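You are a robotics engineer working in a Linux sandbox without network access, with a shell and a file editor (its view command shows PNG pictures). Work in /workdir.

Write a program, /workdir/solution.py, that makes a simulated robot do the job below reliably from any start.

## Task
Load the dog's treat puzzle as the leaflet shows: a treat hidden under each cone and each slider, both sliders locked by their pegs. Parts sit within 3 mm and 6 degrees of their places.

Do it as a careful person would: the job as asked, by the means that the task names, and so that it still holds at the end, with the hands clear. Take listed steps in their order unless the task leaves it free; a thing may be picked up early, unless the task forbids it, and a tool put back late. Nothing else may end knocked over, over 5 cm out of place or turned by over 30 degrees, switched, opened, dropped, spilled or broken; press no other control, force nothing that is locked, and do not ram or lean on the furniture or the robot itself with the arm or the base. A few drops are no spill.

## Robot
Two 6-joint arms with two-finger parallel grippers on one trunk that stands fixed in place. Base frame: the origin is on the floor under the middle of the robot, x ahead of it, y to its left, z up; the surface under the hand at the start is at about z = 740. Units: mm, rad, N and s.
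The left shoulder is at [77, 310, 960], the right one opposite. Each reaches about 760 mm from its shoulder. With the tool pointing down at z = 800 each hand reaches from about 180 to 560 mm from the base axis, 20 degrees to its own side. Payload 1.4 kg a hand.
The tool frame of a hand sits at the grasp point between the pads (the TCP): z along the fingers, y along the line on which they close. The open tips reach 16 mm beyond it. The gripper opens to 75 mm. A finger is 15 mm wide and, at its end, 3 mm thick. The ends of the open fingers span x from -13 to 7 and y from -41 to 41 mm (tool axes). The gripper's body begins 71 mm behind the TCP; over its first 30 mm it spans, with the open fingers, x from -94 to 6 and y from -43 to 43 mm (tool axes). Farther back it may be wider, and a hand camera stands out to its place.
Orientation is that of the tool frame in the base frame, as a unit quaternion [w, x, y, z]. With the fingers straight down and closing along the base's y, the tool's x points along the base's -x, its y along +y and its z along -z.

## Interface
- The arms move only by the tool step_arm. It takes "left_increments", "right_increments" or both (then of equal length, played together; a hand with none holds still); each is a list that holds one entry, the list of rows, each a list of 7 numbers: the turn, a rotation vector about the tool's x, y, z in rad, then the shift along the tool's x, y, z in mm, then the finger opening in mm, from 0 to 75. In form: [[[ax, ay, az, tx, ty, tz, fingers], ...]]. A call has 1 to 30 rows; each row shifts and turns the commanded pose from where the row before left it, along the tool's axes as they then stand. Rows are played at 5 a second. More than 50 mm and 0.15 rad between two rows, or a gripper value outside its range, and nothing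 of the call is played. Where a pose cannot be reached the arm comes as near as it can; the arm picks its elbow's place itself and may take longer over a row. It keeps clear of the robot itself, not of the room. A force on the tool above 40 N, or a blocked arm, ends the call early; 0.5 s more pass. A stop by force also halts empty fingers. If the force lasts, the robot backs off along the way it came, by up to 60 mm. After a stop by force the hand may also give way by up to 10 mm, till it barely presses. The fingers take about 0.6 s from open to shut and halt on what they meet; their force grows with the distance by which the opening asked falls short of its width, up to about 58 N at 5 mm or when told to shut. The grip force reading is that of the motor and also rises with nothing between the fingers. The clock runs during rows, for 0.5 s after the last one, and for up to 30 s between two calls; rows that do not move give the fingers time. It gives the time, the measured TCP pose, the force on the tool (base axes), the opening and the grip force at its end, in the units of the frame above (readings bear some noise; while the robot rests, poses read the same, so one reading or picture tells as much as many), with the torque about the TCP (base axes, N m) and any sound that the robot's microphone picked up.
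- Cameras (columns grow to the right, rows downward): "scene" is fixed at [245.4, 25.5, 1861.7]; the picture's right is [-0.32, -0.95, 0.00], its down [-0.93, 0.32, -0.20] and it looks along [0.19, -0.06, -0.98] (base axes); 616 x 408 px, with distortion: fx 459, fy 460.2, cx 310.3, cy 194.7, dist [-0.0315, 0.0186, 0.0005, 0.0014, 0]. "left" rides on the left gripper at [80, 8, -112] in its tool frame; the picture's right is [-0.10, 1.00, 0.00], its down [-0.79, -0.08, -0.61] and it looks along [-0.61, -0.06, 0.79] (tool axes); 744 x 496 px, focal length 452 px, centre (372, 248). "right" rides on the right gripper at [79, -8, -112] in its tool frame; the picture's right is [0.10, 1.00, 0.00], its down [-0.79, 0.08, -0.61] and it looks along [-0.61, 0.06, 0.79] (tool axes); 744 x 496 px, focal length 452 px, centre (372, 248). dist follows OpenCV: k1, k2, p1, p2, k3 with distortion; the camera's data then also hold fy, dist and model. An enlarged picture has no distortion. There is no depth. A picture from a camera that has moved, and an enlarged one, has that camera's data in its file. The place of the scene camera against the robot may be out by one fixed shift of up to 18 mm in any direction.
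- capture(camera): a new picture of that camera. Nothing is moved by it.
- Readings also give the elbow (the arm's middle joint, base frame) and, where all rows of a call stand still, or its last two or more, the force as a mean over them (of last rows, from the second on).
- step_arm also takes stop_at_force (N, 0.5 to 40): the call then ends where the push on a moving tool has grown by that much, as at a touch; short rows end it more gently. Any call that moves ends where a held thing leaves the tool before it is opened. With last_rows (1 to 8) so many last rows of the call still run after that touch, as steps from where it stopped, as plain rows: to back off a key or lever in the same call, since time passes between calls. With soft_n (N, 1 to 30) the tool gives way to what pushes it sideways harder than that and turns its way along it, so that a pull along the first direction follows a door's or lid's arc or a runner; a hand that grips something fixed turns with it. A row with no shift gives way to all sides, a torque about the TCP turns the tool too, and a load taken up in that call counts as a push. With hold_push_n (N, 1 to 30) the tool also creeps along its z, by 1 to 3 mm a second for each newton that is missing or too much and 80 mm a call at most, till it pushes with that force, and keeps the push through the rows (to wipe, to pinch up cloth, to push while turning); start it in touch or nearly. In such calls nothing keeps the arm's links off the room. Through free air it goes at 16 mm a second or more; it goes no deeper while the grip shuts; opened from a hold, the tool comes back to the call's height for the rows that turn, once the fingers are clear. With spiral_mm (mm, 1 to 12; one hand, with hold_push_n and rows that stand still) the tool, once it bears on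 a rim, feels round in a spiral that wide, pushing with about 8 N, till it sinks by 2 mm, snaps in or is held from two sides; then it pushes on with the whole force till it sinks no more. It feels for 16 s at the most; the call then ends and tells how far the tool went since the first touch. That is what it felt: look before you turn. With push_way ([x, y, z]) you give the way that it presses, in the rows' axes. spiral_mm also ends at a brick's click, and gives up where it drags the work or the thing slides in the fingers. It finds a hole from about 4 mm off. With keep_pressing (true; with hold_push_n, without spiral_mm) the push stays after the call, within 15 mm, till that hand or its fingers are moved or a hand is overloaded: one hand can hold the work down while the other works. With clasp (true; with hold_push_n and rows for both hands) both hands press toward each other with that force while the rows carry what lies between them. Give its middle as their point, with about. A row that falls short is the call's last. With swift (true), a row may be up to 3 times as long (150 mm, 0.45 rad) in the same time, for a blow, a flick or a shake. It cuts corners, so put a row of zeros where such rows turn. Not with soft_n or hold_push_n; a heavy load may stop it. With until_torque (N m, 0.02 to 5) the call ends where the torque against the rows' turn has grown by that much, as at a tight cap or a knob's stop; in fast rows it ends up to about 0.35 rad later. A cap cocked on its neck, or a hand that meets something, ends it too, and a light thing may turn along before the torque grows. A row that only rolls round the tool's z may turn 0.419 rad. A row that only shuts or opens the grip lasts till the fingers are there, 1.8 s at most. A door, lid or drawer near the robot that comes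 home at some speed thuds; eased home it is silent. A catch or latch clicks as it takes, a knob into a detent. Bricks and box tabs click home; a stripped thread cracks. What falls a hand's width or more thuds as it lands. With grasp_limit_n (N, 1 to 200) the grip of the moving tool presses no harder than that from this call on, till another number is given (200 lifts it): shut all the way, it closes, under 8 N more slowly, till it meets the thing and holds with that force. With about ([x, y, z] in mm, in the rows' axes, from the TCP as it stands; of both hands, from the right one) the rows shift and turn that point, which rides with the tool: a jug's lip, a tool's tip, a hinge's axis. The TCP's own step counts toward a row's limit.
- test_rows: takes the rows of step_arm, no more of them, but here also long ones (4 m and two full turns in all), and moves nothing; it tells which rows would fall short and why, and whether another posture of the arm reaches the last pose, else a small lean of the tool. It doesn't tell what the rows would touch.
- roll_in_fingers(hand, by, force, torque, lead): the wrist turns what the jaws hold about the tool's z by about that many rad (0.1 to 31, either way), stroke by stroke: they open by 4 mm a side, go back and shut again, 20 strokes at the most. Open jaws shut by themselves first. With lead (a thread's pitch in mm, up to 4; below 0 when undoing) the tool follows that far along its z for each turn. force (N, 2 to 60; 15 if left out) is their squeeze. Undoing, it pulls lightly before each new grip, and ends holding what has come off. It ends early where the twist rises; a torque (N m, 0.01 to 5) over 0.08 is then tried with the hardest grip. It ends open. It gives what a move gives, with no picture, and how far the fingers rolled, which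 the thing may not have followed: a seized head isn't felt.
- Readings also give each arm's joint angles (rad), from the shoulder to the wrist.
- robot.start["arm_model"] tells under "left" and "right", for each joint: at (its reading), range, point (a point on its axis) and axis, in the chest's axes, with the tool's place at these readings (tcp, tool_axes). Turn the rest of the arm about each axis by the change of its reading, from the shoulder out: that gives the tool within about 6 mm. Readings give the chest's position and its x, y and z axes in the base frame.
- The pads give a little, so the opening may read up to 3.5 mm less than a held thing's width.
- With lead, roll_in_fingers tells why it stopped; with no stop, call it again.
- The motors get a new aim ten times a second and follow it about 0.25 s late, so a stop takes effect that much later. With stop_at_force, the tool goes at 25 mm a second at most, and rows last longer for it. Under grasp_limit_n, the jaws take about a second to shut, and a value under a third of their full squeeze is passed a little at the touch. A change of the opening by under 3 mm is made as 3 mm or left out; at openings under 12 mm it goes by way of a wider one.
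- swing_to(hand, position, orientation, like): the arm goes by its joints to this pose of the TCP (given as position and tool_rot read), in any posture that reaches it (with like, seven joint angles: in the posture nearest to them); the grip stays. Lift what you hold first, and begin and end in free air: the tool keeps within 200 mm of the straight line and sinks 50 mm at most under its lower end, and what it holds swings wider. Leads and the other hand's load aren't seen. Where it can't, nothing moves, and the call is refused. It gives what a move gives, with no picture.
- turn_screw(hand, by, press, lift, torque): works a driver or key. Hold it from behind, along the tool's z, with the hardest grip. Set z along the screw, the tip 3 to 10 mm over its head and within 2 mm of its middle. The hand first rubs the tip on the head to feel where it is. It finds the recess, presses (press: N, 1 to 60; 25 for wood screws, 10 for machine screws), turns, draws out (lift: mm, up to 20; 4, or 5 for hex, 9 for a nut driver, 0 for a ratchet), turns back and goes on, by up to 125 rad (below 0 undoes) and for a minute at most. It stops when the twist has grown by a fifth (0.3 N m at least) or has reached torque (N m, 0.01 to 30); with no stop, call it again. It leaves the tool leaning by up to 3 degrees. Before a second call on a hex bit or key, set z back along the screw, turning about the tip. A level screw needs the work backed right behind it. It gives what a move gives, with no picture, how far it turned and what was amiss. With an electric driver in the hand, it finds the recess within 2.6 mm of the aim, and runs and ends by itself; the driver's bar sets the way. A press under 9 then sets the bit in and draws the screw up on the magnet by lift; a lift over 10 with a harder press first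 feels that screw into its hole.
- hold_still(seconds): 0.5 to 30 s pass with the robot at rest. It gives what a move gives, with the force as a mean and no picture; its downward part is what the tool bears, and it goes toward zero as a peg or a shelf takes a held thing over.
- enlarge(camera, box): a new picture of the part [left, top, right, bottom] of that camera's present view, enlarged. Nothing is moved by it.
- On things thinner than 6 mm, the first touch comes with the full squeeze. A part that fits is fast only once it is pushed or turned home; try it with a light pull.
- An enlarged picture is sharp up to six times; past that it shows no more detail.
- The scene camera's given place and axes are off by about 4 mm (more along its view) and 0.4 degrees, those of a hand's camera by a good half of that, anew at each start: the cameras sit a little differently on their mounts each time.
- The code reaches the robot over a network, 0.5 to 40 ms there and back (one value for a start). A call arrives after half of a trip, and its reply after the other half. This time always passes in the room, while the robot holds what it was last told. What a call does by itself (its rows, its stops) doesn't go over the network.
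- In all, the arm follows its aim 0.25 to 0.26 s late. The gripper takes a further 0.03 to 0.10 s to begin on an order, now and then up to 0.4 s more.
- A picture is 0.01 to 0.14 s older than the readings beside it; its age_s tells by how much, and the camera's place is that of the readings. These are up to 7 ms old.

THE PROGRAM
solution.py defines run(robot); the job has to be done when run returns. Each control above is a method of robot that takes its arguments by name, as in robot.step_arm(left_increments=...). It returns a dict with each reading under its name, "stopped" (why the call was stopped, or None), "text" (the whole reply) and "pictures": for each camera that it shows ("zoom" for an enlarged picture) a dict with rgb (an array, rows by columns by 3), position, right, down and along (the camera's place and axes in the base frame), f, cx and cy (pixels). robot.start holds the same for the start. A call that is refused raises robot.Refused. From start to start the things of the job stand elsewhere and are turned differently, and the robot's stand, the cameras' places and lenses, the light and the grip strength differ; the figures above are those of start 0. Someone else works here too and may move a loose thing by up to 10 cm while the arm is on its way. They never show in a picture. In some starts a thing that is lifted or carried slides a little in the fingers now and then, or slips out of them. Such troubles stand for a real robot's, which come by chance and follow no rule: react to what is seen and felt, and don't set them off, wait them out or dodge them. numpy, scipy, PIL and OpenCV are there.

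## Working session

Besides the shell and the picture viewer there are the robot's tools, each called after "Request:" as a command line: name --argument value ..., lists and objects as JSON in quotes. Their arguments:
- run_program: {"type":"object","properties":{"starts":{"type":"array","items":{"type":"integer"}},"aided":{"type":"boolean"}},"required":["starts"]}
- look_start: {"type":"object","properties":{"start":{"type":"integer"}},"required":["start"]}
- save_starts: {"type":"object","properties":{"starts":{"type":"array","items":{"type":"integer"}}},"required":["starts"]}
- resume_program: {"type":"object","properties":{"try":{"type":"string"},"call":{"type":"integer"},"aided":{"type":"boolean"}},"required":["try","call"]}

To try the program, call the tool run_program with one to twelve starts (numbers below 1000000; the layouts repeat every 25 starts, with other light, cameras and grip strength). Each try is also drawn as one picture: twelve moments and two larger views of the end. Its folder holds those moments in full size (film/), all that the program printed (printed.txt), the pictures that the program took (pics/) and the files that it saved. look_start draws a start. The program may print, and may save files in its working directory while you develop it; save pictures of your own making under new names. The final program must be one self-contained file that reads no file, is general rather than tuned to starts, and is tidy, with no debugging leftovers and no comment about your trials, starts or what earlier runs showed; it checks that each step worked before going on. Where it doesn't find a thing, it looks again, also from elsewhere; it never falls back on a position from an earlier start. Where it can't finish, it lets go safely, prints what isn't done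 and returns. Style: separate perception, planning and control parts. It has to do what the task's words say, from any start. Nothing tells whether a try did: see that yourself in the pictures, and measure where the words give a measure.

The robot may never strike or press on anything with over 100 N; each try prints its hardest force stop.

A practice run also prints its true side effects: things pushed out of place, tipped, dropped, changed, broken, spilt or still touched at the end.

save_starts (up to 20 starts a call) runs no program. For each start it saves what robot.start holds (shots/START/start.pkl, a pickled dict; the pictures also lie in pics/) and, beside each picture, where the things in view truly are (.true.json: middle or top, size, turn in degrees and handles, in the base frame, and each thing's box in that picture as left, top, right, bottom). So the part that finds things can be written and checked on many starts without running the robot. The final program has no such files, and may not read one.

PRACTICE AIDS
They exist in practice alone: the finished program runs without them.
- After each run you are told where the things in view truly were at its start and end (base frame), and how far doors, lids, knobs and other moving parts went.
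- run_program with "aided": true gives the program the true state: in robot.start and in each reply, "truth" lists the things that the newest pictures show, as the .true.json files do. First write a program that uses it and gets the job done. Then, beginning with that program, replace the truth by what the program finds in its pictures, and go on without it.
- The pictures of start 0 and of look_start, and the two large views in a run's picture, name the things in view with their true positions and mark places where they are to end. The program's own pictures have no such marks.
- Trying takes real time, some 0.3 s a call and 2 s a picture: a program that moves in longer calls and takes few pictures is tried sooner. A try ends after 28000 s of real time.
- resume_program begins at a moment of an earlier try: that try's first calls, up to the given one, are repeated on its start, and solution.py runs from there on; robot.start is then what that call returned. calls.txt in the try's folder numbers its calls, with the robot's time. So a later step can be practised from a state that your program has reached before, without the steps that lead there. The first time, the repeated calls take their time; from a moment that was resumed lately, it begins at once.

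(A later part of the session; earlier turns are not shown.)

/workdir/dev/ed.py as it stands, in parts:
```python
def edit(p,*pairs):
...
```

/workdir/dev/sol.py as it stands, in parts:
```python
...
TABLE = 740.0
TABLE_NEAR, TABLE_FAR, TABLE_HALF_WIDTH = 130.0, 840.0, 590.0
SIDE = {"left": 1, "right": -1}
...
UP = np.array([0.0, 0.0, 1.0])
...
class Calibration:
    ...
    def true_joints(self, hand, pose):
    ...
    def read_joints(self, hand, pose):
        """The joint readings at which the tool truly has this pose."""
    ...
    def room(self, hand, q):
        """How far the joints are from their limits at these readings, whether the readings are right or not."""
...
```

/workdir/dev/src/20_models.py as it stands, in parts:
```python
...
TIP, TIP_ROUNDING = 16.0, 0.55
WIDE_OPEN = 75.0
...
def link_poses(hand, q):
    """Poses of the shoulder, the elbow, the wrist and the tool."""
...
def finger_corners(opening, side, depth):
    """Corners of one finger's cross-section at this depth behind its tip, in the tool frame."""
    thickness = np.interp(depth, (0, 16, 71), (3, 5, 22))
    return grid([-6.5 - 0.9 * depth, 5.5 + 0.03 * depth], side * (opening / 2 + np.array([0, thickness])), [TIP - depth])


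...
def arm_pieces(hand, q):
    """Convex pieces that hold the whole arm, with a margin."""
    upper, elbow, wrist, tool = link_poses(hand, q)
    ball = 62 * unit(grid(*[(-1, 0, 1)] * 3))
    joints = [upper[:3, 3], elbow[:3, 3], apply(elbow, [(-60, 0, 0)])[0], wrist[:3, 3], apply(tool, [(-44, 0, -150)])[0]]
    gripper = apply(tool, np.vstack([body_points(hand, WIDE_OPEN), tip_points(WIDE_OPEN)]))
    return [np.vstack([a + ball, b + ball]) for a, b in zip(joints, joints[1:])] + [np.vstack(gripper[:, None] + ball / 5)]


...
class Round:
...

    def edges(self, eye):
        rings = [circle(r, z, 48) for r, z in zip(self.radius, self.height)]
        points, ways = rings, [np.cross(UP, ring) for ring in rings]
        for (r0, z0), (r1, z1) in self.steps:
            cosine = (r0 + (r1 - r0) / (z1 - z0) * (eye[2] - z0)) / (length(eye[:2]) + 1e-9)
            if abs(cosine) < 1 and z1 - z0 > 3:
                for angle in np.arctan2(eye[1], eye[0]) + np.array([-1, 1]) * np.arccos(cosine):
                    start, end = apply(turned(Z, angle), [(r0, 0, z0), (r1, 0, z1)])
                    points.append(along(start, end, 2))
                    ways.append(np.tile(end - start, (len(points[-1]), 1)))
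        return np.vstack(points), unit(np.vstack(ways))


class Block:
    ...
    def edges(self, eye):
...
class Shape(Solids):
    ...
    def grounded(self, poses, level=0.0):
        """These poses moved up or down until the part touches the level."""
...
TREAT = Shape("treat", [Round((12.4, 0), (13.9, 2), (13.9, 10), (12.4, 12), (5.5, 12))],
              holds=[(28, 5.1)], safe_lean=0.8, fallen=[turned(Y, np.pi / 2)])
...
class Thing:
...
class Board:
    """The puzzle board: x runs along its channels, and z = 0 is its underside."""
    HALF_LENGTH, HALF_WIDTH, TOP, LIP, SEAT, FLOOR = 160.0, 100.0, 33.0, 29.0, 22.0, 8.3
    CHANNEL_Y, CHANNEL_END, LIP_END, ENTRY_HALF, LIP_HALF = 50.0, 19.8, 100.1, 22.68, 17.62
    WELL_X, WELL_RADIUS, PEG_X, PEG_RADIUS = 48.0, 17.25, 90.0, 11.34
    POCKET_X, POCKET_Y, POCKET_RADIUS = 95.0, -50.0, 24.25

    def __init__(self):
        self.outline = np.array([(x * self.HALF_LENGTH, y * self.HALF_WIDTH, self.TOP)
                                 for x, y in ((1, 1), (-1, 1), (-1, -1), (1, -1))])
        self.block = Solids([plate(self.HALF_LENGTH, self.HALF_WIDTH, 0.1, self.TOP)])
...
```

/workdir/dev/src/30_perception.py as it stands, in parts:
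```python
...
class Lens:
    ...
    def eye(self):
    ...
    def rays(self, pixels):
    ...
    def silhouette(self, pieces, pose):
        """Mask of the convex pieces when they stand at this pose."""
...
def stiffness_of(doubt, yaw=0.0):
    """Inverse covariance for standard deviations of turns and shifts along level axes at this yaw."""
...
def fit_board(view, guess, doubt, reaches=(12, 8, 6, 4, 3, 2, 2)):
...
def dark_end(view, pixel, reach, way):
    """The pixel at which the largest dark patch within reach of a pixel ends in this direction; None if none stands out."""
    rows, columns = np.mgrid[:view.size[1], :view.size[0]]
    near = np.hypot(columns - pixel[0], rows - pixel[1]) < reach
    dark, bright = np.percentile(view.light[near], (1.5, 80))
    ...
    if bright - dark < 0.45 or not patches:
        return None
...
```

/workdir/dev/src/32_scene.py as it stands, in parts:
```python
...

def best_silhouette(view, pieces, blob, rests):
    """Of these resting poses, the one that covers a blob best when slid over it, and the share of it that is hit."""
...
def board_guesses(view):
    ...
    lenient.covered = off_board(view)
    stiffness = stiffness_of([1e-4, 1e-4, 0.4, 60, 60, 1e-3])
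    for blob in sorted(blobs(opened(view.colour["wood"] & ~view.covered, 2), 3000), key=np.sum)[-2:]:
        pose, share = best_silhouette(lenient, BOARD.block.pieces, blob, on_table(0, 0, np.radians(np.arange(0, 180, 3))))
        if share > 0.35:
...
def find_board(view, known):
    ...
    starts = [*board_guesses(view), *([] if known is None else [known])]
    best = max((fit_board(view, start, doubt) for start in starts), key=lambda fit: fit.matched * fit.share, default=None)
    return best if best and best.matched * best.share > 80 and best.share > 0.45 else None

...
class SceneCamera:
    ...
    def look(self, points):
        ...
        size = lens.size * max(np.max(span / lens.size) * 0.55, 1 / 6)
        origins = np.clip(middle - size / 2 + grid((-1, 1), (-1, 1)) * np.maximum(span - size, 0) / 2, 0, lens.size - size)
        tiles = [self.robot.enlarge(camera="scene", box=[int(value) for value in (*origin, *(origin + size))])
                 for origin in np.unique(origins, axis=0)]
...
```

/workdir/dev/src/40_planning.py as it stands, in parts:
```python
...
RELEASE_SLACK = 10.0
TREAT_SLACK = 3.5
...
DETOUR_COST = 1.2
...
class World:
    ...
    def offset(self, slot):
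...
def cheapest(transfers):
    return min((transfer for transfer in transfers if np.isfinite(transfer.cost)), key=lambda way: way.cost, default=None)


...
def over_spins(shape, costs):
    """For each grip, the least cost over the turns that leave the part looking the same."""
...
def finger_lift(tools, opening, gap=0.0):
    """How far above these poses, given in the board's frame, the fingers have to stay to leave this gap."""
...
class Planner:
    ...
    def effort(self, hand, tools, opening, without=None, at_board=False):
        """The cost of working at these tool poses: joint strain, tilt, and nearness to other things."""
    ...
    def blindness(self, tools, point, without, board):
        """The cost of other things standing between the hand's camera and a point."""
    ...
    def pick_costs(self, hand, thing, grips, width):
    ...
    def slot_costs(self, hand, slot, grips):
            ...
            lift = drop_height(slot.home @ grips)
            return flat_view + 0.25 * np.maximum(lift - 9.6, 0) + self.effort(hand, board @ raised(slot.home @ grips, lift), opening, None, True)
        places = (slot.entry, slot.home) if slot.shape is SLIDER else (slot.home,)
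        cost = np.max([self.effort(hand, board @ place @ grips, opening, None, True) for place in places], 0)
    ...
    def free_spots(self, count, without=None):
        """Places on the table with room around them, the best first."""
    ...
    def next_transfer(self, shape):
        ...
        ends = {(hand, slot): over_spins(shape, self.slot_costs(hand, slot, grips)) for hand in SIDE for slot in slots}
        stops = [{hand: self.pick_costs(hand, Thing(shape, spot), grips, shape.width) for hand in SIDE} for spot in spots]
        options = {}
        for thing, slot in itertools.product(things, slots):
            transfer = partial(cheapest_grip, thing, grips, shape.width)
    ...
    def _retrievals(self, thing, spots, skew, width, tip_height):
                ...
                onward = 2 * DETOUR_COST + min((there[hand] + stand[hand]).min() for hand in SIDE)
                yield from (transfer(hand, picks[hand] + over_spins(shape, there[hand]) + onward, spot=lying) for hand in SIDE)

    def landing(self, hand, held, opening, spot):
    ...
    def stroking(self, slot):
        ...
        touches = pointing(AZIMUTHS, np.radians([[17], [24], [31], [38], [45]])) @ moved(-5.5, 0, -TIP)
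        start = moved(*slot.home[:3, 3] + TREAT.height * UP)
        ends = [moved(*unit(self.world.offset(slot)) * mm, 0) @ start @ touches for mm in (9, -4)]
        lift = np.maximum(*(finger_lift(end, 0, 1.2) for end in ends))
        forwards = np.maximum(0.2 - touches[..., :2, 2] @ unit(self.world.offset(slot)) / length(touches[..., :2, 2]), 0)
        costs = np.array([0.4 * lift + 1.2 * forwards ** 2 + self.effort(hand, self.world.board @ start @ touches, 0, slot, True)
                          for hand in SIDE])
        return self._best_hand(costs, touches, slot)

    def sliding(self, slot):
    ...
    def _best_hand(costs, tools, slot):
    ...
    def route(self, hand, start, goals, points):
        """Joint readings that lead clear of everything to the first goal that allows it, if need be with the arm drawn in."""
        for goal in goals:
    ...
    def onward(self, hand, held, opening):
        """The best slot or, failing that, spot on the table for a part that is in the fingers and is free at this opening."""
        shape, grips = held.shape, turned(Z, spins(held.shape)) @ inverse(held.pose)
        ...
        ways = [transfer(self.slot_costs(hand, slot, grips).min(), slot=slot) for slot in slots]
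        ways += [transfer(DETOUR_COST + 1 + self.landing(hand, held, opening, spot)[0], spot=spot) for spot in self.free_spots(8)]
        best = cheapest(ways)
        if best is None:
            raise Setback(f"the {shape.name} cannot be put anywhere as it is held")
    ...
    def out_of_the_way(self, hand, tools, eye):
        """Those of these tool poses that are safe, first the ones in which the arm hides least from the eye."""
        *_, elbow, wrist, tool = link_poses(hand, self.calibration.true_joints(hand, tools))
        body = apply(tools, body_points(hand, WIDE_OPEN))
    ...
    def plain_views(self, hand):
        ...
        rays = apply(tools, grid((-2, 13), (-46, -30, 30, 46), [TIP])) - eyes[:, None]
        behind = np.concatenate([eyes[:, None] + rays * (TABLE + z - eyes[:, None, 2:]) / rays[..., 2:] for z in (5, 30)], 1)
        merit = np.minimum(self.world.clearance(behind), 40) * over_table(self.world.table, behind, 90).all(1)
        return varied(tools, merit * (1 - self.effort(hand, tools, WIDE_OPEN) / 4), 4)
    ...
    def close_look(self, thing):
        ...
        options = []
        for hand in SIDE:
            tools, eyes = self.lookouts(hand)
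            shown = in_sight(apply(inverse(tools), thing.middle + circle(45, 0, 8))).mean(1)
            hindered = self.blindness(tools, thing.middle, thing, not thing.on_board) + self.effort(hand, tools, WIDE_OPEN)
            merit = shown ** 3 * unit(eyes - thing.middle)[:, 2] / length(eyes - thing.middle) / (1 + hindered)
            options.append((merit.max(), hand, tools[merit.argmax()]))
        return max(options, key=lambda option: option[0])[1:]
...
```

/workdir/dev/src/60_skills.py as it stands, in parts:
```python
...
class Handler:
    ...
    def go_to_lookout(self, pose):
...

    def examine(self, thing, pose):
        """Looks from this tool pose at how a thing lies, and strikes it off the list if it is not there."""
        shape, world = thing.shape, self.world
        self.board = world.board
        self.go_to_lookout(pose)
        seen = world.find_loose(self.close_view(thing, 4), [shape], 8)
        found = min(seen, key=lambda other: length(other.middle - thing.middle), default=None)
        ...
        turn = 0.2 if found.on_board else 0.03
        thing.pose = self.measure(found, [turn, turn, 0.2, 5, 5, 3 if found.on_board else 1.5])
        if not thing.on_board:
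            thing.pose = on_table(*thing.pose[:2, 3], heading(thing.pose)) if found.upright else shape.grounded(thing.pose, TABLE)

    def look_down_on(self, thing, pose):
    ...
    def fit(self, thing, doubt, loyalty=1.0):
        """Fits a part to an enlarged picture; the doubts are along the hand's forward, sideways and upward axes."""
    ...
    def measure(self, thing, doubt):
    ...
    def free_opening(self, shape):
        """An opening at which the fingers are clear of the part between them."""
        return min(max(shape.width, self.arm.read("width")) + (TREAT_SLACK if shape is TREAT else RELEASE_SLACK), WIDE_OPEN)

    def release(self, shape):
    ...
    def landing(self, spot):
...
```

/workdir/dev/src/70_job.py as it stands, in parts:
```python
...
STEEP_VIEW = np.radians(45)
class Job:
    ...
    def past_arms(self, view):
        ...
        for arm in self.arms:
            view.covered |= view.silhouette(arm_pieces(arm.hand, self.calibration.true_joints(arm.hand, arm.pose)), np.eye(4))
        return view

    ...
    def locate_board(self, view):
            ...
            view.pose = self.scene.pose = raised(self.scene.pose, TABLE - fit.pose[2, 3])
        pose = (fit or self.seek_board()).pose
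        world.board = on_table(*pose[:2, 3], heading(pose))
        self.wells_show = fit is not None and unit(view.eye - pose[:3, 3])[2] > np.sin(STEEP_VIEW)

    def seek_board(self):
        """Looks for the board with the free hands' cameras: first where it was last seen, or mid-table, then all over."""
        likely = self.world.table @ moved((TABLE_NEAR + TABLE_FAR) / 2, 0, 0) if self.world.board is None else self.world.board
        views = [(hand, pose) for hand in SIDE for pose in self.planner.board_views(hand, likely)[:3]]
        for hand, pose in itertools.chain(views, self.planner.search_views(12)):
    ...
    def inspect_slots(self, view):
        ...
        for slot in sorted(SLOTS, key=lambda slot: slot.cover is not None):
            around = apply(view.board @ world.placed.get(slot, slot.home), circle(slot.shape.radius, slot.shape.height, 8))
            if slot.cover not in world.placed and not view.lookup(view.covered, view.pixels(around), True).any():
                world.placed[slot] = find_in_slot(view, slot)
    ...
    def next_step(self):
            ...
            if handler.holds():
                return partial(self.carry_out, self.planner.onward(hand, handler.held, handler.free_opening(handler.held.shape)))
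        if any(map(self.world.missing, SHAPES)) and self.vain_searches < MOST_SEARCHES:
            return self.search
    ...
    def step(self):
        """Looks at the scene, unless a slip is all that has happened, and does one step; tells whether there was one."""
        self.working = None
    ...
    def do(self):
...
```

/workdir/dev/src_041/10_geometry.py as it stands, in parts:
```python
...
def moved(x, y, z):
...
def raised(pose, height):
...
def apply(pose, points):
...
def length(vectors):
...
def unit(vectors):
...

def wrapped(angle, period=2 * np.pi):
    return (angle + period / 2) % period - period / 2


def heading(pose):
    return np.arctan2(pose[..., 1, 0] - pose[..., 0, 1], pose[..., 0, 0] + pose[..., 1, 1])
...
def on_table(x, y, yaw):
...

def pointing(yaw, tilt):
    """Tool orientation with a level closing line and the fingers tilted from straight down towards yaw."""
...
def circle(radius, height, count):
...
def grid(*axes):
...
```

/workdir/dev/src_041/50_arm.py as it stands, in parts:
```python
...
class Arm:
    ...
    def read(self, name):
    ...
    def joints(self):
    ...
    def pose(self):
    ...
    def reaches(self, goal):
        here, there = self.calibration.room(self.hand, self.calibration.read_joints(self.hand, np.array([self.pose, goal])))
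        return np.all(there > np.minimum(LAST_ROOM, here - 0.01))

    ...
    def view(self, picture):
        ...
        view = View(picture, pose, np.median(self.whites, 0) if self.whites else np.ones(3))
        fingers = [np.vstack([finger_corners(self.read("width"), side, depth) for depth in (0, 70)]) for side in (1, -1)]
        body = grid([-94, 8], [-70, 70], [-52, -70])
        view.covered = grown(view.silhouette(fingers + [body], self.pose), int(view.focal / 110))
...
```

```bash
cd /workdir/dev; cp -r src src_053; grep -n "LIP\b" src/*.py; cat > p1.py <<'EOF'
from ed import *
edit('src/10_geometry.py',('''def wrapped(angle, period=2 * np.pi):
    return (angle + period / 2) % period - period / 2


''',''))
edit('src/20_models.py',
('HALF_LENGTH, HALF_WIDTH, TOP, LIP, SEAT, FLOOR = 160.0, 100.0, 33.0, 29.0, 22.0, 8.3','HALF_LENGTH, HALF_WIDTH, TOP, SEAT, FLOOR = 160.0, 100.0, 33.0, 22.0, 8.3'),
('''    thickness = np.interp(depth, (0, 16, 71), (3, 5, 22))
    return grid([-6.5 - 0.9 * depth, 5.5 + 0.03 * depth], side * (opening / 2 + np.array([0, thickness])), [TIP - depth])
''','''    faces = opening / 2 + np.array([0, np.interp(depth, (0, 16, 71), (3, 5, 22))])
    return grid([-6.5 - 0.9 * depth, 5.5 + 0.03 * depth], side * faces, [TIP - depth])
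'''),
('''    joints = [upper[:3, 3], elbow[:3, 3], apply(elbow, [(-60, 0, 0)])[0], wrist[:3, 3], apply(tool, [(-44, 0, -150)])[0]]
''','''    joints = [pose[:3, 3] for pose in (upper, elbow, elbow @ moved(-60, 0, 0), wrist, tool @ moved(-44, 0, -150))]
'''),
('''    return [np.vstack([a + ball, b + ball]) for a, b in zip(joints, joints[1:])] + [np.vstack(gripper[:, None] + ball / 5)]
''','''    links = [np.vstack([a + ball, b + ball]) for a, b in zip(joints, joints[1:])]
    return links + [np.vstack(gripper[:, None] + ball / 5)]
'''),
('''    def edges(self, eye):
        return self.points, unit(self.ways)''','''    def edges(self, _eye):
        return self.points, unit(self.ways)'''))
edit('src/30_perception.py',
('"""The pixel at which the largest dark patch within reach of a pixel ends in this direction; None if none stands out."""','"""Where the largest dark patch within reach of a pixel ends in this direction; None if none stands out."""'))
edit('src/32_scene.py',
('''    stiffness = stiffness_of([1e-4, 1e-4, 0.4, 60, 60, 1e-3])
''','''    rests = on_table(0, 0, np.radians(np.arange(0, 180, 3)))
    stiffness = stiffness_of([1e-4, 1e-4, 0.4, 60, 60, 1e-3])
'''),
('blob, on_table(0, 0, np.radians(np.arange(0, 180, 3))))','blob, rests)'),
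('''    best = max((fit_board(view, start, doubt) for start in starts), key=lambda fit: fit.matched * fit.share, default=None)
''','''    fits = [fit_board(view, start, doubt) for start in starts]
    best = max(fits, key=lambda fit: fit.matched * fit.share, default=None)
'''),
('''        origins = np.clip(middle - size / 2 + grid((-1, 1), (-1, 1)) * np.maximum(span - size, 0) / 2, 0, lens.size - size)
''','''        spread = grid((-1, 1), (-1, 1)) * np.maximum(span - size, 0) / 2
        origins = np.clip(middle - size / 2 + spread, 0, lens.size - size)
'''))
edit('src/40_planning.py',
('''    return min((transfer for transfer in transfers if np.isfinite(transfer.cost)), key=lambda way: way.cost, default=None)
''','''    return min((way for way in transfers if np.isfinite(way.cost)), key=lambda way: way.cost, default=None)
'''),
('''            return flat_view + 0.25 * np.maximum(lift - 9.6, 0) + self.effort(hand, board @ raised(slot.home @ grips, lift), opening, None, True)
''','''            tools = board @ raised(slot.home @ grips, lift)
            return flat_view + 0.25 * np.maximum(lift - 9.6, 0) + self.effort(hand, tools, opening, None, True)
'''),
('''        stops = [{hand: self.pick_costs(hand, Thing(shape, spot), grips, shape.width) for hand in SIDE} for spot in spots]
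''','''        stops = [{hand: self.pick_costs(hand, Thing(shape, spot), grips, shape.width) for hand in SIDE}
                 for spot in spots]
'''),
('''                yield from (transfer(hand, picks[hand] + over_spins(shape, there[hand]) + onward, spot=lying) for hand in SIDE)
''','''                for hand in SIDE:
                    yield transfer(hand, picks[hand] + over_spins(shape, there[hand]) + onward, spot=lying)
'''),
('''        start = moved(*slot.home[:3, 3] + TREAT.height * UP)
        ends = [moved(*unit(self.world.offset(slot)) * mm, 0) @ start @ touches for mm in (9, -4)]
        lift = np.maximum(*(finger_lift(end, 0, 1.2) for end in ends))
        forwards = np.maximum(0.2 - touches[..., :2, 2] @ unit(self.world.offset(slot)) / length(touches[..., :2, 2]), 0)
        costs = np.array([0.4 * lift + 1.2 * forwards ** 2 + self.effort(hand, self.world.board @ start @ touches, 0, slot, True)
                          for hand in SIDE])
        return self._best_hand(costs, touches, slot)
''','''        tools, astray = moved(*slot.home[:3, 3] + TREAT.height * UP) @ touches, unit(self.world.offset(slot))
        lift = np.maximum(*(finger_lift(moved(*astray * mm, 0) @ tools, 0, 1.2) for mm in (9, -4)))
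        forwards = np.maximum(0.2 - unit(touches[..., :2, 2]) @ astray, 0)
        efforts = np.array([self.effort(hand, self.world.board @ tools, 0, slot, True) for hand in SIDE])
        return self._best_hand(efforts + 0.4 * lift + 1.2 * forwards ** 2, touches, slot)
'''),
('"""Joint readings that lead clear of everything to the first goal that allows it, if need be with the arm drawn in."""','"""Joint readings on a clear way to the first goal that has one, if need be with the arm drawn in."""'),
('"""The best slot or, failing that, spot on the table for a part that is in the fingers and is free at this opening."""','"""The best slot, or else spot on the table, for a part in the fingers that comes free at this opening."""'),
('''        ways += [transfer(DETOUR_COST + 1 + self.landing(hand, held, opening, spot)[0], spot=spot) for spot in self.free_spots(8)]
''','''        ways += [transfer(DETOUR_COST + 1 + self.landing(hand, held, opening, spot)[0], spot=spot)
                 for spot in self.free_spots(8)]
'''),
('''        behind = np.concatenate([eyes[:, None] + rays * (TABLE + z - eyes[:, None, 2:]) / rays[..., 2:] for z in (5, 30)], 1)
''','''        behind = np.hstack([eyes[:, None] + rays * (TABLE + z - eyes[:, None, 2:]) / rays[..., 2:] for z in (5, 30)])
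'''),
('''            hindered = self.blindness(tools, thing.middle, thing, not thing.on_board) + self.effort(hand, tools, WIDE_OPEN)
''','''            hindered = self.blindness(tools, thing.middle, thing, not thing.on_board)
            hindered += self.effort(hand, tools, WIDE_OPEN)
'''),
('*_, elbow, wrist, tool = link_poses(hand, self.calibration.true_joints(hand, tools))','_, elbow, wrist, _ = link_poses(hand, self.calibration.true_joints(hand, tools))'))
edit('src/50_arm.py',
('''        here, there = self.calibration.room(self.hand, self.calibration.read_joints(self.hand, np.array([self.pose, goal])))
''','''        joints = self.calibration.read_joints(self.hand, np.array([self.pose, goal]))
        here, there = self.calibration.room(self.hand, joints)
'''),
('''        fingers = [np.vstack([finger_corners(self.read("width"), side, depth) for depth in (0, 70)]) for side in (1, -1)]
''','''        opening = self.read("width")
        fingers = [np.vstack([finger_corners(opening, side, depth) for depth in (0, 70)]) for side in (1, -1)]
'''))
edit('src/60_skills.py',
('''        thing.pose = self.measure(found, [turn, turn, 0.2, 5, 5, 3 if found.on_board else 1.5])
        if not thing.on_board:
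            thing.pose = on_table(*thing.pose[:2, 3], heading(thing.pose)) if found.upright else shape.grounded(thing.pose, TABLE)
''','''        thing.pose = pose = self.measure(found, [turn, turn, 0.2, 5, 5, 3 if found.on_board else 1.5])
        if not thing.on_board:
            thing.pose = levelled(pose) if found.upright else shape.grounded(pose, TABLE)
'''),
('''    def examine(self, thing, pose):
        """Looks from this tool pose''','''    def examine(self, thing, lookout):
        """Looks from this tool pose'''),
('''        self.board = world.board
        self.go_to_lookout(pose)
''','''        self.board = world.board
        self.go_to_lookout(lookout)
'''),
('''        return min(max(shape.width, self.arm.read("width")) + (TREAT_SLACK if shape is TREAT else RELEASE_SLACK), WIDE_OPEN)
''','''        slack = TREAT_SLACK if shape is TREAT else RELEASE_SLACK
        return min(max(shape.width, self.arm.read("width")) + slack, WIDE_OPEN)
'''))
edit('src/10_geometry.py',('''def pointing(yaw, tilt):''','''def levelled(pose):
    return on_table(*pose[:2, 3], heading(pose))


def pointing(yaw, tilt):'''))
edit('src/70_job.py',
('''            view.covered |= view.silhouette(arm_pieces(arm.hand, self.calibration.true_joints(arm.hand, arm.pose)), np.eye(4))
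''','''            joints = self.calibration.true_joints(arm.hand, arm.pose)
            view.covered |= view.silhouette(arm_pieces(arm.hand, joints), np.eye(4))
'''),
('''        pose = (fit or self.seek_board()).pose
        world.board = on_table(*pose[:2, 3], heading(pose))
        self.wells_show = fit is not None and unit(view.eye - pose[:3, 3])[2] > np.sin(STEEP_VIEW)
''','''        world.board = levelled((fit or self.seek_board()).pose)
        self.wells_show = fit is not None and unit(view.eye - world.board[:3, 3])[2] > np.sin(STEEP_VIEW)
'''),
('''        """Looks for the board with the free hands' cameras: first where it was last seen, or mid-table, then all over."""
        likely = self.world.table @ moved((TABLE_NEAR + TABLE_FAR) / 2, 0, 0) if self.world.board is None else self.world.board
''','''        """Looks for the board with the free hands' cameras: where it was last seen, or mid-table, then all over."""
        middle = self.world.table @ moved((TABLE_NEAR + TABLE_FAR) / 2, 0, 0)
        likely = middle if self.world.board is None else self.world.board
'''),
('''            around = apply(view.board @ world.placed.get(slot, slot.home), circle(slot.shape.radius, slot.shape.height, 8))
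''','''            pose = view.board @ world.placed.get(slot, slot.home)
            around = apply(pose, circle(slot.shape.radius, slot.shape.height, 8))
'''),
('''                return partial(self.carry_out, self.planner.onward(hand, handler.held, handler.free_opening(handler.held.shape)))
''','''                opening = handler.free_opening(handler.held.shape)
                return partial(self.carry_out, self.planner.onward(hand, handler.held, opening))
'''),
('"""Looks at the scene, unless a slip is all that has happened, and does one step; tells whether there was one."""','"""Looks at the scene, unless a held part has only shifted, and does one step; tells whether there was one."""'))
EOF
python3 p1.py; python3 build.py; python3 lint.py; python3 -c "import sol"; cat src/70_job.py
```

```text
src/20_models.py:232:    HALF_LENGTH, HALF_WIDTH, TOP, LIP, SEAT, FLOOR = 160.0, 100.0, 33.0, 29.0, 22.0, 8.3
used once: ['run']
unused in edges {'_eye'}
2381 lines; over 120: 0 max 120
# ---------------------------------------------------------------- control: the job

MOST_STEPS, MOST_SETBACKS, MOST_CORRECTIONS, MOST_SEARCHES = 100, 12, 4, 2
PATIENCE = 4
STEEP_VIEW = np.radians(45)


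class Job:
    """Surveys the table and carries out one step at a time until the puzzle is loaded."""

    def __init__(self, robot):
        self.scene, self.calibration = SceneCamera(robot), Calibration()
        self.arms = [Arm(robot, hand, self.calibration) for hand in SIDE]
        self.world = World(find_table(self.past_arms(self.scene.first_view())))
        self.planner = Planner(self.world, self.calibration)
        self.handlers = {arm.hand: Handler(arm, self.world, self.planner) for arm in self.arms}
        self.parked, self.calibrated, self.corrections, self.vain_searches = set(), set(), Counter(), 0
        self.working = self.reached_for = self.worked_at = None
        self.setbacks, self.wells_show = [], False

    def holding(self):
        return [handler for handler in self.handlers.values() if handler.holds()]

    def use(self, hand):
        self.park(but=hand)
        self.parked.discard(hand)
        self.working = self.handlers[hand]
        return self.working

    def park(self, but=None):
        """Takes the hands out of the way; one that holds a part waits low over the table."""
        for hand in sorted(set(SIDE) - self.parked - {but}):
            handler, eye = self.handlers[hand], self.scene.pose[:3, 3]
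            handler.retreat()
            if handler.holds():
                handler.travel(*self.planner.waiting_poses(hand, handler.arm.pose, eye)[:12], rest=1)
            else:
                handler.travel(*self.planner.parking_poses(hand, eye), rest=1)
                self.parked.add(hand)

    def past_arms(self, view):
        """The view, with the arms marked as covered."""
        for arm in self.arms:
            joints = self.calibration.true_joints(arm.hand, arm.pose)
            view.covered |= view.silhouette(arm_pieces(arm.hand, joints), np.eye(4))
        return view

    def look(self, points):
        return self.past_arms(self.scene.look(points))

    def survey(self):
        self.park()
        view = self.look(apply(self.world.table, grid((TABLE_NEAR, TABLE_FAR), (-570, 570), (0, 100))))
        self.locate_board(view)
        if self.worked_at and not self.holding():
            self.inspect_slots(self.look_at_board(self.worked_at))
        self.list_things(view)

    def locate_board(self, view):
        world, leaflet = self.world, find_leaflet(view)
        world.leaflet = world.leaflet if leaflet is None else leaflet
        world.mask_surroundings(view, 1)
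        fit = find_board(view, world.board)
        if fit and world.board is None:
            view.pose = self.scene.pose = raised(self.scene.pose, TABLE - fit.pose[2, 3])
        world.board = levelled((fit or self.seek_board()).pose)
        self.wells_show = fit is not None and unit(view.eye - world.board[:3, 3])[2] > np.sin(STEEP_VIEW)

    def seek_board(self):
        """Looks for the board with the free hands' cameras: where it was last seen, or mid-table, then all over."""
        middle = self.world.table @ moved((TABLE_NEAR + TABLE_FAR) / 2, 0, 0)
        likely = middle if self.world.board is None else self.world.board
        views = [(hand, pose) for hand in SIDE for pose in self.planner.board_views(hand, likely)[:3]]
        for hand, pose in itertools.chain(views, self.planner.search_views(12)):
            fit = None if self.handlers[hand].holds() else self.use(hand).look_for_board(pose)
            if fit:
                return fit
        raise Setback("the board is not to be seen")

    def look_at_board(self, slot):
        """A close view of the board; if the scene camera cannot see into the wells, a hand's view of this slot."""
        board = self.world.board
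        if not self.wells_show:
            thing = Thing(slot.shape, board @ self.world.placed.get(slot, slot.home))
            hand, pose = self.planner.close_look(thing)
            return self.use(hand).look_down_on(thing, pose)
        self.park()
        view = self.look(apply(board, BOARD.block.pieces[0] * (1.08, 1.1, 1.8)))
        view.board = fit_board(view, board, [0.002, 0.002, 0.004, 1, 1, 0.1], (6, 4, 3, 2, 2)).pose
        return view

    def inspect_slots(self, view):
        """Finds which slots hold their parts, and how; what is covered or out of sight counts as unchanged."""
        world = self.world
        for slot in sorted(SLOTS, key=lambda slot: slot.cover is not None):
            pose = view.board @ world.placed.get(slot, slot.home)
            around = apply(pose, circle(slot.shape.radius, slot.shape.height, 8))
            if slot.cover not in world.placed and not view.lookup(view.covered, view.pixels(around), True).any():
                world.placed[slot] = find_in_slot(view, slot)
                if world.placed[slot] is None:
                    del world.placed[slot]

    def list_things(self, view):
        """Lists the loose parts; where too few show, those known from before are taken to be still there."""
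        world = self.world
        before, world.loose = world.loose, world.find_loose(view, SHAPES, 2)
        world.add([thing for thing in before if thing is not self.reached_for and world.missing(thing.shape)])
        world.hidden = view.lookup(view.covered, view.pixels(world.spots), True) | ~view.shows(world.spots)

    def calibrate(self, hand):
        """Calibrates an arm against the board, which has to stay put meanwhile."""
        board = self.world.board
        self.calibration.forget(hand)
        self.use(hand).calibrate()
        self.world.platform = self.calibration.robot_pose
        self.survey()
        if length(apply(self.world.board, BOARD.outline) - apply(board, BOARD.outline)).max() < 3:
            self.calibrated.add(hand)

    def search(self):
        """Looks over the table with the hands' cameras until no part is missing."""
        self.vain_searches += 1
        for hand, pose in self.planner.search_views(12):
            self.use(hand).look_around(pose)
            if not any(map(self.world.missing, SHAPES)):
                self.vain_searches = 0
                break

    def correct(self, slot):
        self.corrections[slot] += 1
        self.worked_at = slot
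        if slot.shape is TREAT:
            hand, touch = self.planner.stroking(slot)
            self.use(hand).centre_treat(slot, touch)
            if slot in self.world.askew(TREAT):
                raise Setback(f"the {slot.name} is still off the middle of its well")
        else:
            hand, grip = self.planner.sliding(slot)
            self.use(hand).reach_slider(slot, grip)
            self.use(hand).slide(slot)

    def examine(self, thing):
        """Finds exactly how a thing lies; a treat that has fallen flat into a well is in its place."""
        well = self.world.well_under(thing)
        if well is None:
            hand, pose = self.planner.close_look(thing)
            self.use(hand).examine(thing, pose)
            return
        view = self.look_at_board(well)
        self.inspect_slots(view)
        if well in self.world.placed:
            self.world.loose.remove(thing)
            raise Setback("a treat has fallen into a well")
        thing.pose = fit_tipped(view, well).pose

    def fetch(self, shape):
        """Brings one part of this shape on its way; those that may have fallen come first."""
        for thing in [thing for thing in self.world.loose if thing.shape is shape and self.planner.doubtful(thing)]:
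            self.examine(thing)
            if thing in self.world.loose and (thing.on_board or not thing.upright):
                transfer = self.planner.retrieval(thing, self.planner.free_spots(3, thing))
                if transfer:
                    return self.carry_out(transfer)
        return self.carry_out(self.planner.next_transfer(shape))

    def carry_out(self, transfer):
        handler = self.use(transfer.hand)
        if not handler.held:
            self.reached_for = transfer.thing
            handler.pick(transfer.thing, transfer.grip, transfer.width)
        if transfer.slot:
            self.worked_at = transfer.slot
            handler.place(transfer.slot)
        else:
            handler.set_down(transfer.spot)

    def next_step(self):
        """What is to be done next, or None."""
        for hand, handler in self.handlers.items():
            if hand not in self.calibrated:
                return partial(self.calibrate, hand)
            if handler.holds():
                opening = handler.free_opening(handler.held.shape)
                return partial(self.carry_out, self.planner.onward(hand, handler.held, opening))
        if any(map(self.world.missing, SHAPES)) and self.vain_searches < MOST_SEARCHES:
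            return self.search
        for shape in SHAPES:
            for slot in self.world.askew(shape):
                if shape in (TREAT, SLIDER) and self.corrections[slot] < MOST_CORRECTIONS:
                    return partial(self.correct, slot)
            if self.world.vacant(shape):
                return partial(self.fetch, shape)
        return None

    def step(self):
        """Looks at the scene, unless a held part has only shifted, and does one step; tells whether there was one."""
        self.working = None
        if len(self.setbacks) >= PATIENCE:
            self.empty_hands()
        if not (self.setbacks and isinstance(self.setbacks[-1], Slip) and self.holding()):
            self.survey()
        action = self.next_step()
        if action:
            action()
        return action is not None

    def empty_hands(self):
        """Puts down on bare table whatever is held."""
        self.park()
        for handler in self.holding():
            handler.let_go()
            self.setbacks = self.setbacks[-1:]

    def do(self):
        for _ in range(MOST_STEPS):
            try:
                if not self.step():
                    break
                self.setbacks = []
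            except Setback as setback:
                print(f"Looking again: {setback}.")
                if self.working and not isinstance(setback, Slip):
                    self.planner.mishaps.append((self.working.hand, self.working.arm.pose))
                self.setbacks.append(setback)
                if len(self.setbacks) == MOST_SETBACKS:
                    break
        self.finish()

    def finish(self):
        """Puts down whatever is still held, clears the hands and tells what is not done."""
        for action in (self.empty_hands, self.park):
            with suppress(Setback):
                action()
        undone = [f"the {slot.name} is not in its place" for slot in SLOTS
                  if slot not in self.world.placed or length(self.world.offset(slot)) > 3]
        print("Not done: " + "; ".join(undone) + "." if undone else "The puzzle is loaded.")


def run(robot):
    Job(robot).do()
```

```bash
cd /workdir/dev; cat > p1.py <<'EOF'
from ed import *
edit('src/70_job.py',
('''    def do(self):
''','''    def do(self):
        """Goes on until nothing is left to do or too many steps in a row have failed, for whatever reason."""
'''),
('            except Setback as setback:\n','            except Exception as setback:\n'))
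EOF
python3 p1.py; python3 build.py final; python3 lint.py; cd /tmp && python3 -c "
import importlib.util,sys
s=importlib.util.spec_from_file_location('solution','/workdir/solution.py');m=importlib.util.module_from_spec(s);sys.modules['solution']=m;s.loader.exec_module(m);print('ok',m.run)"; grep -n "open(\|truth\|pickle\|/workdir\|sys\." /workdir/solution.py
```

```text
used once: ['run']
unused in edges {'_eye'}
2382 lines; over 120: 0 max 120
ok <function run at 0x7f1369060f40>
```

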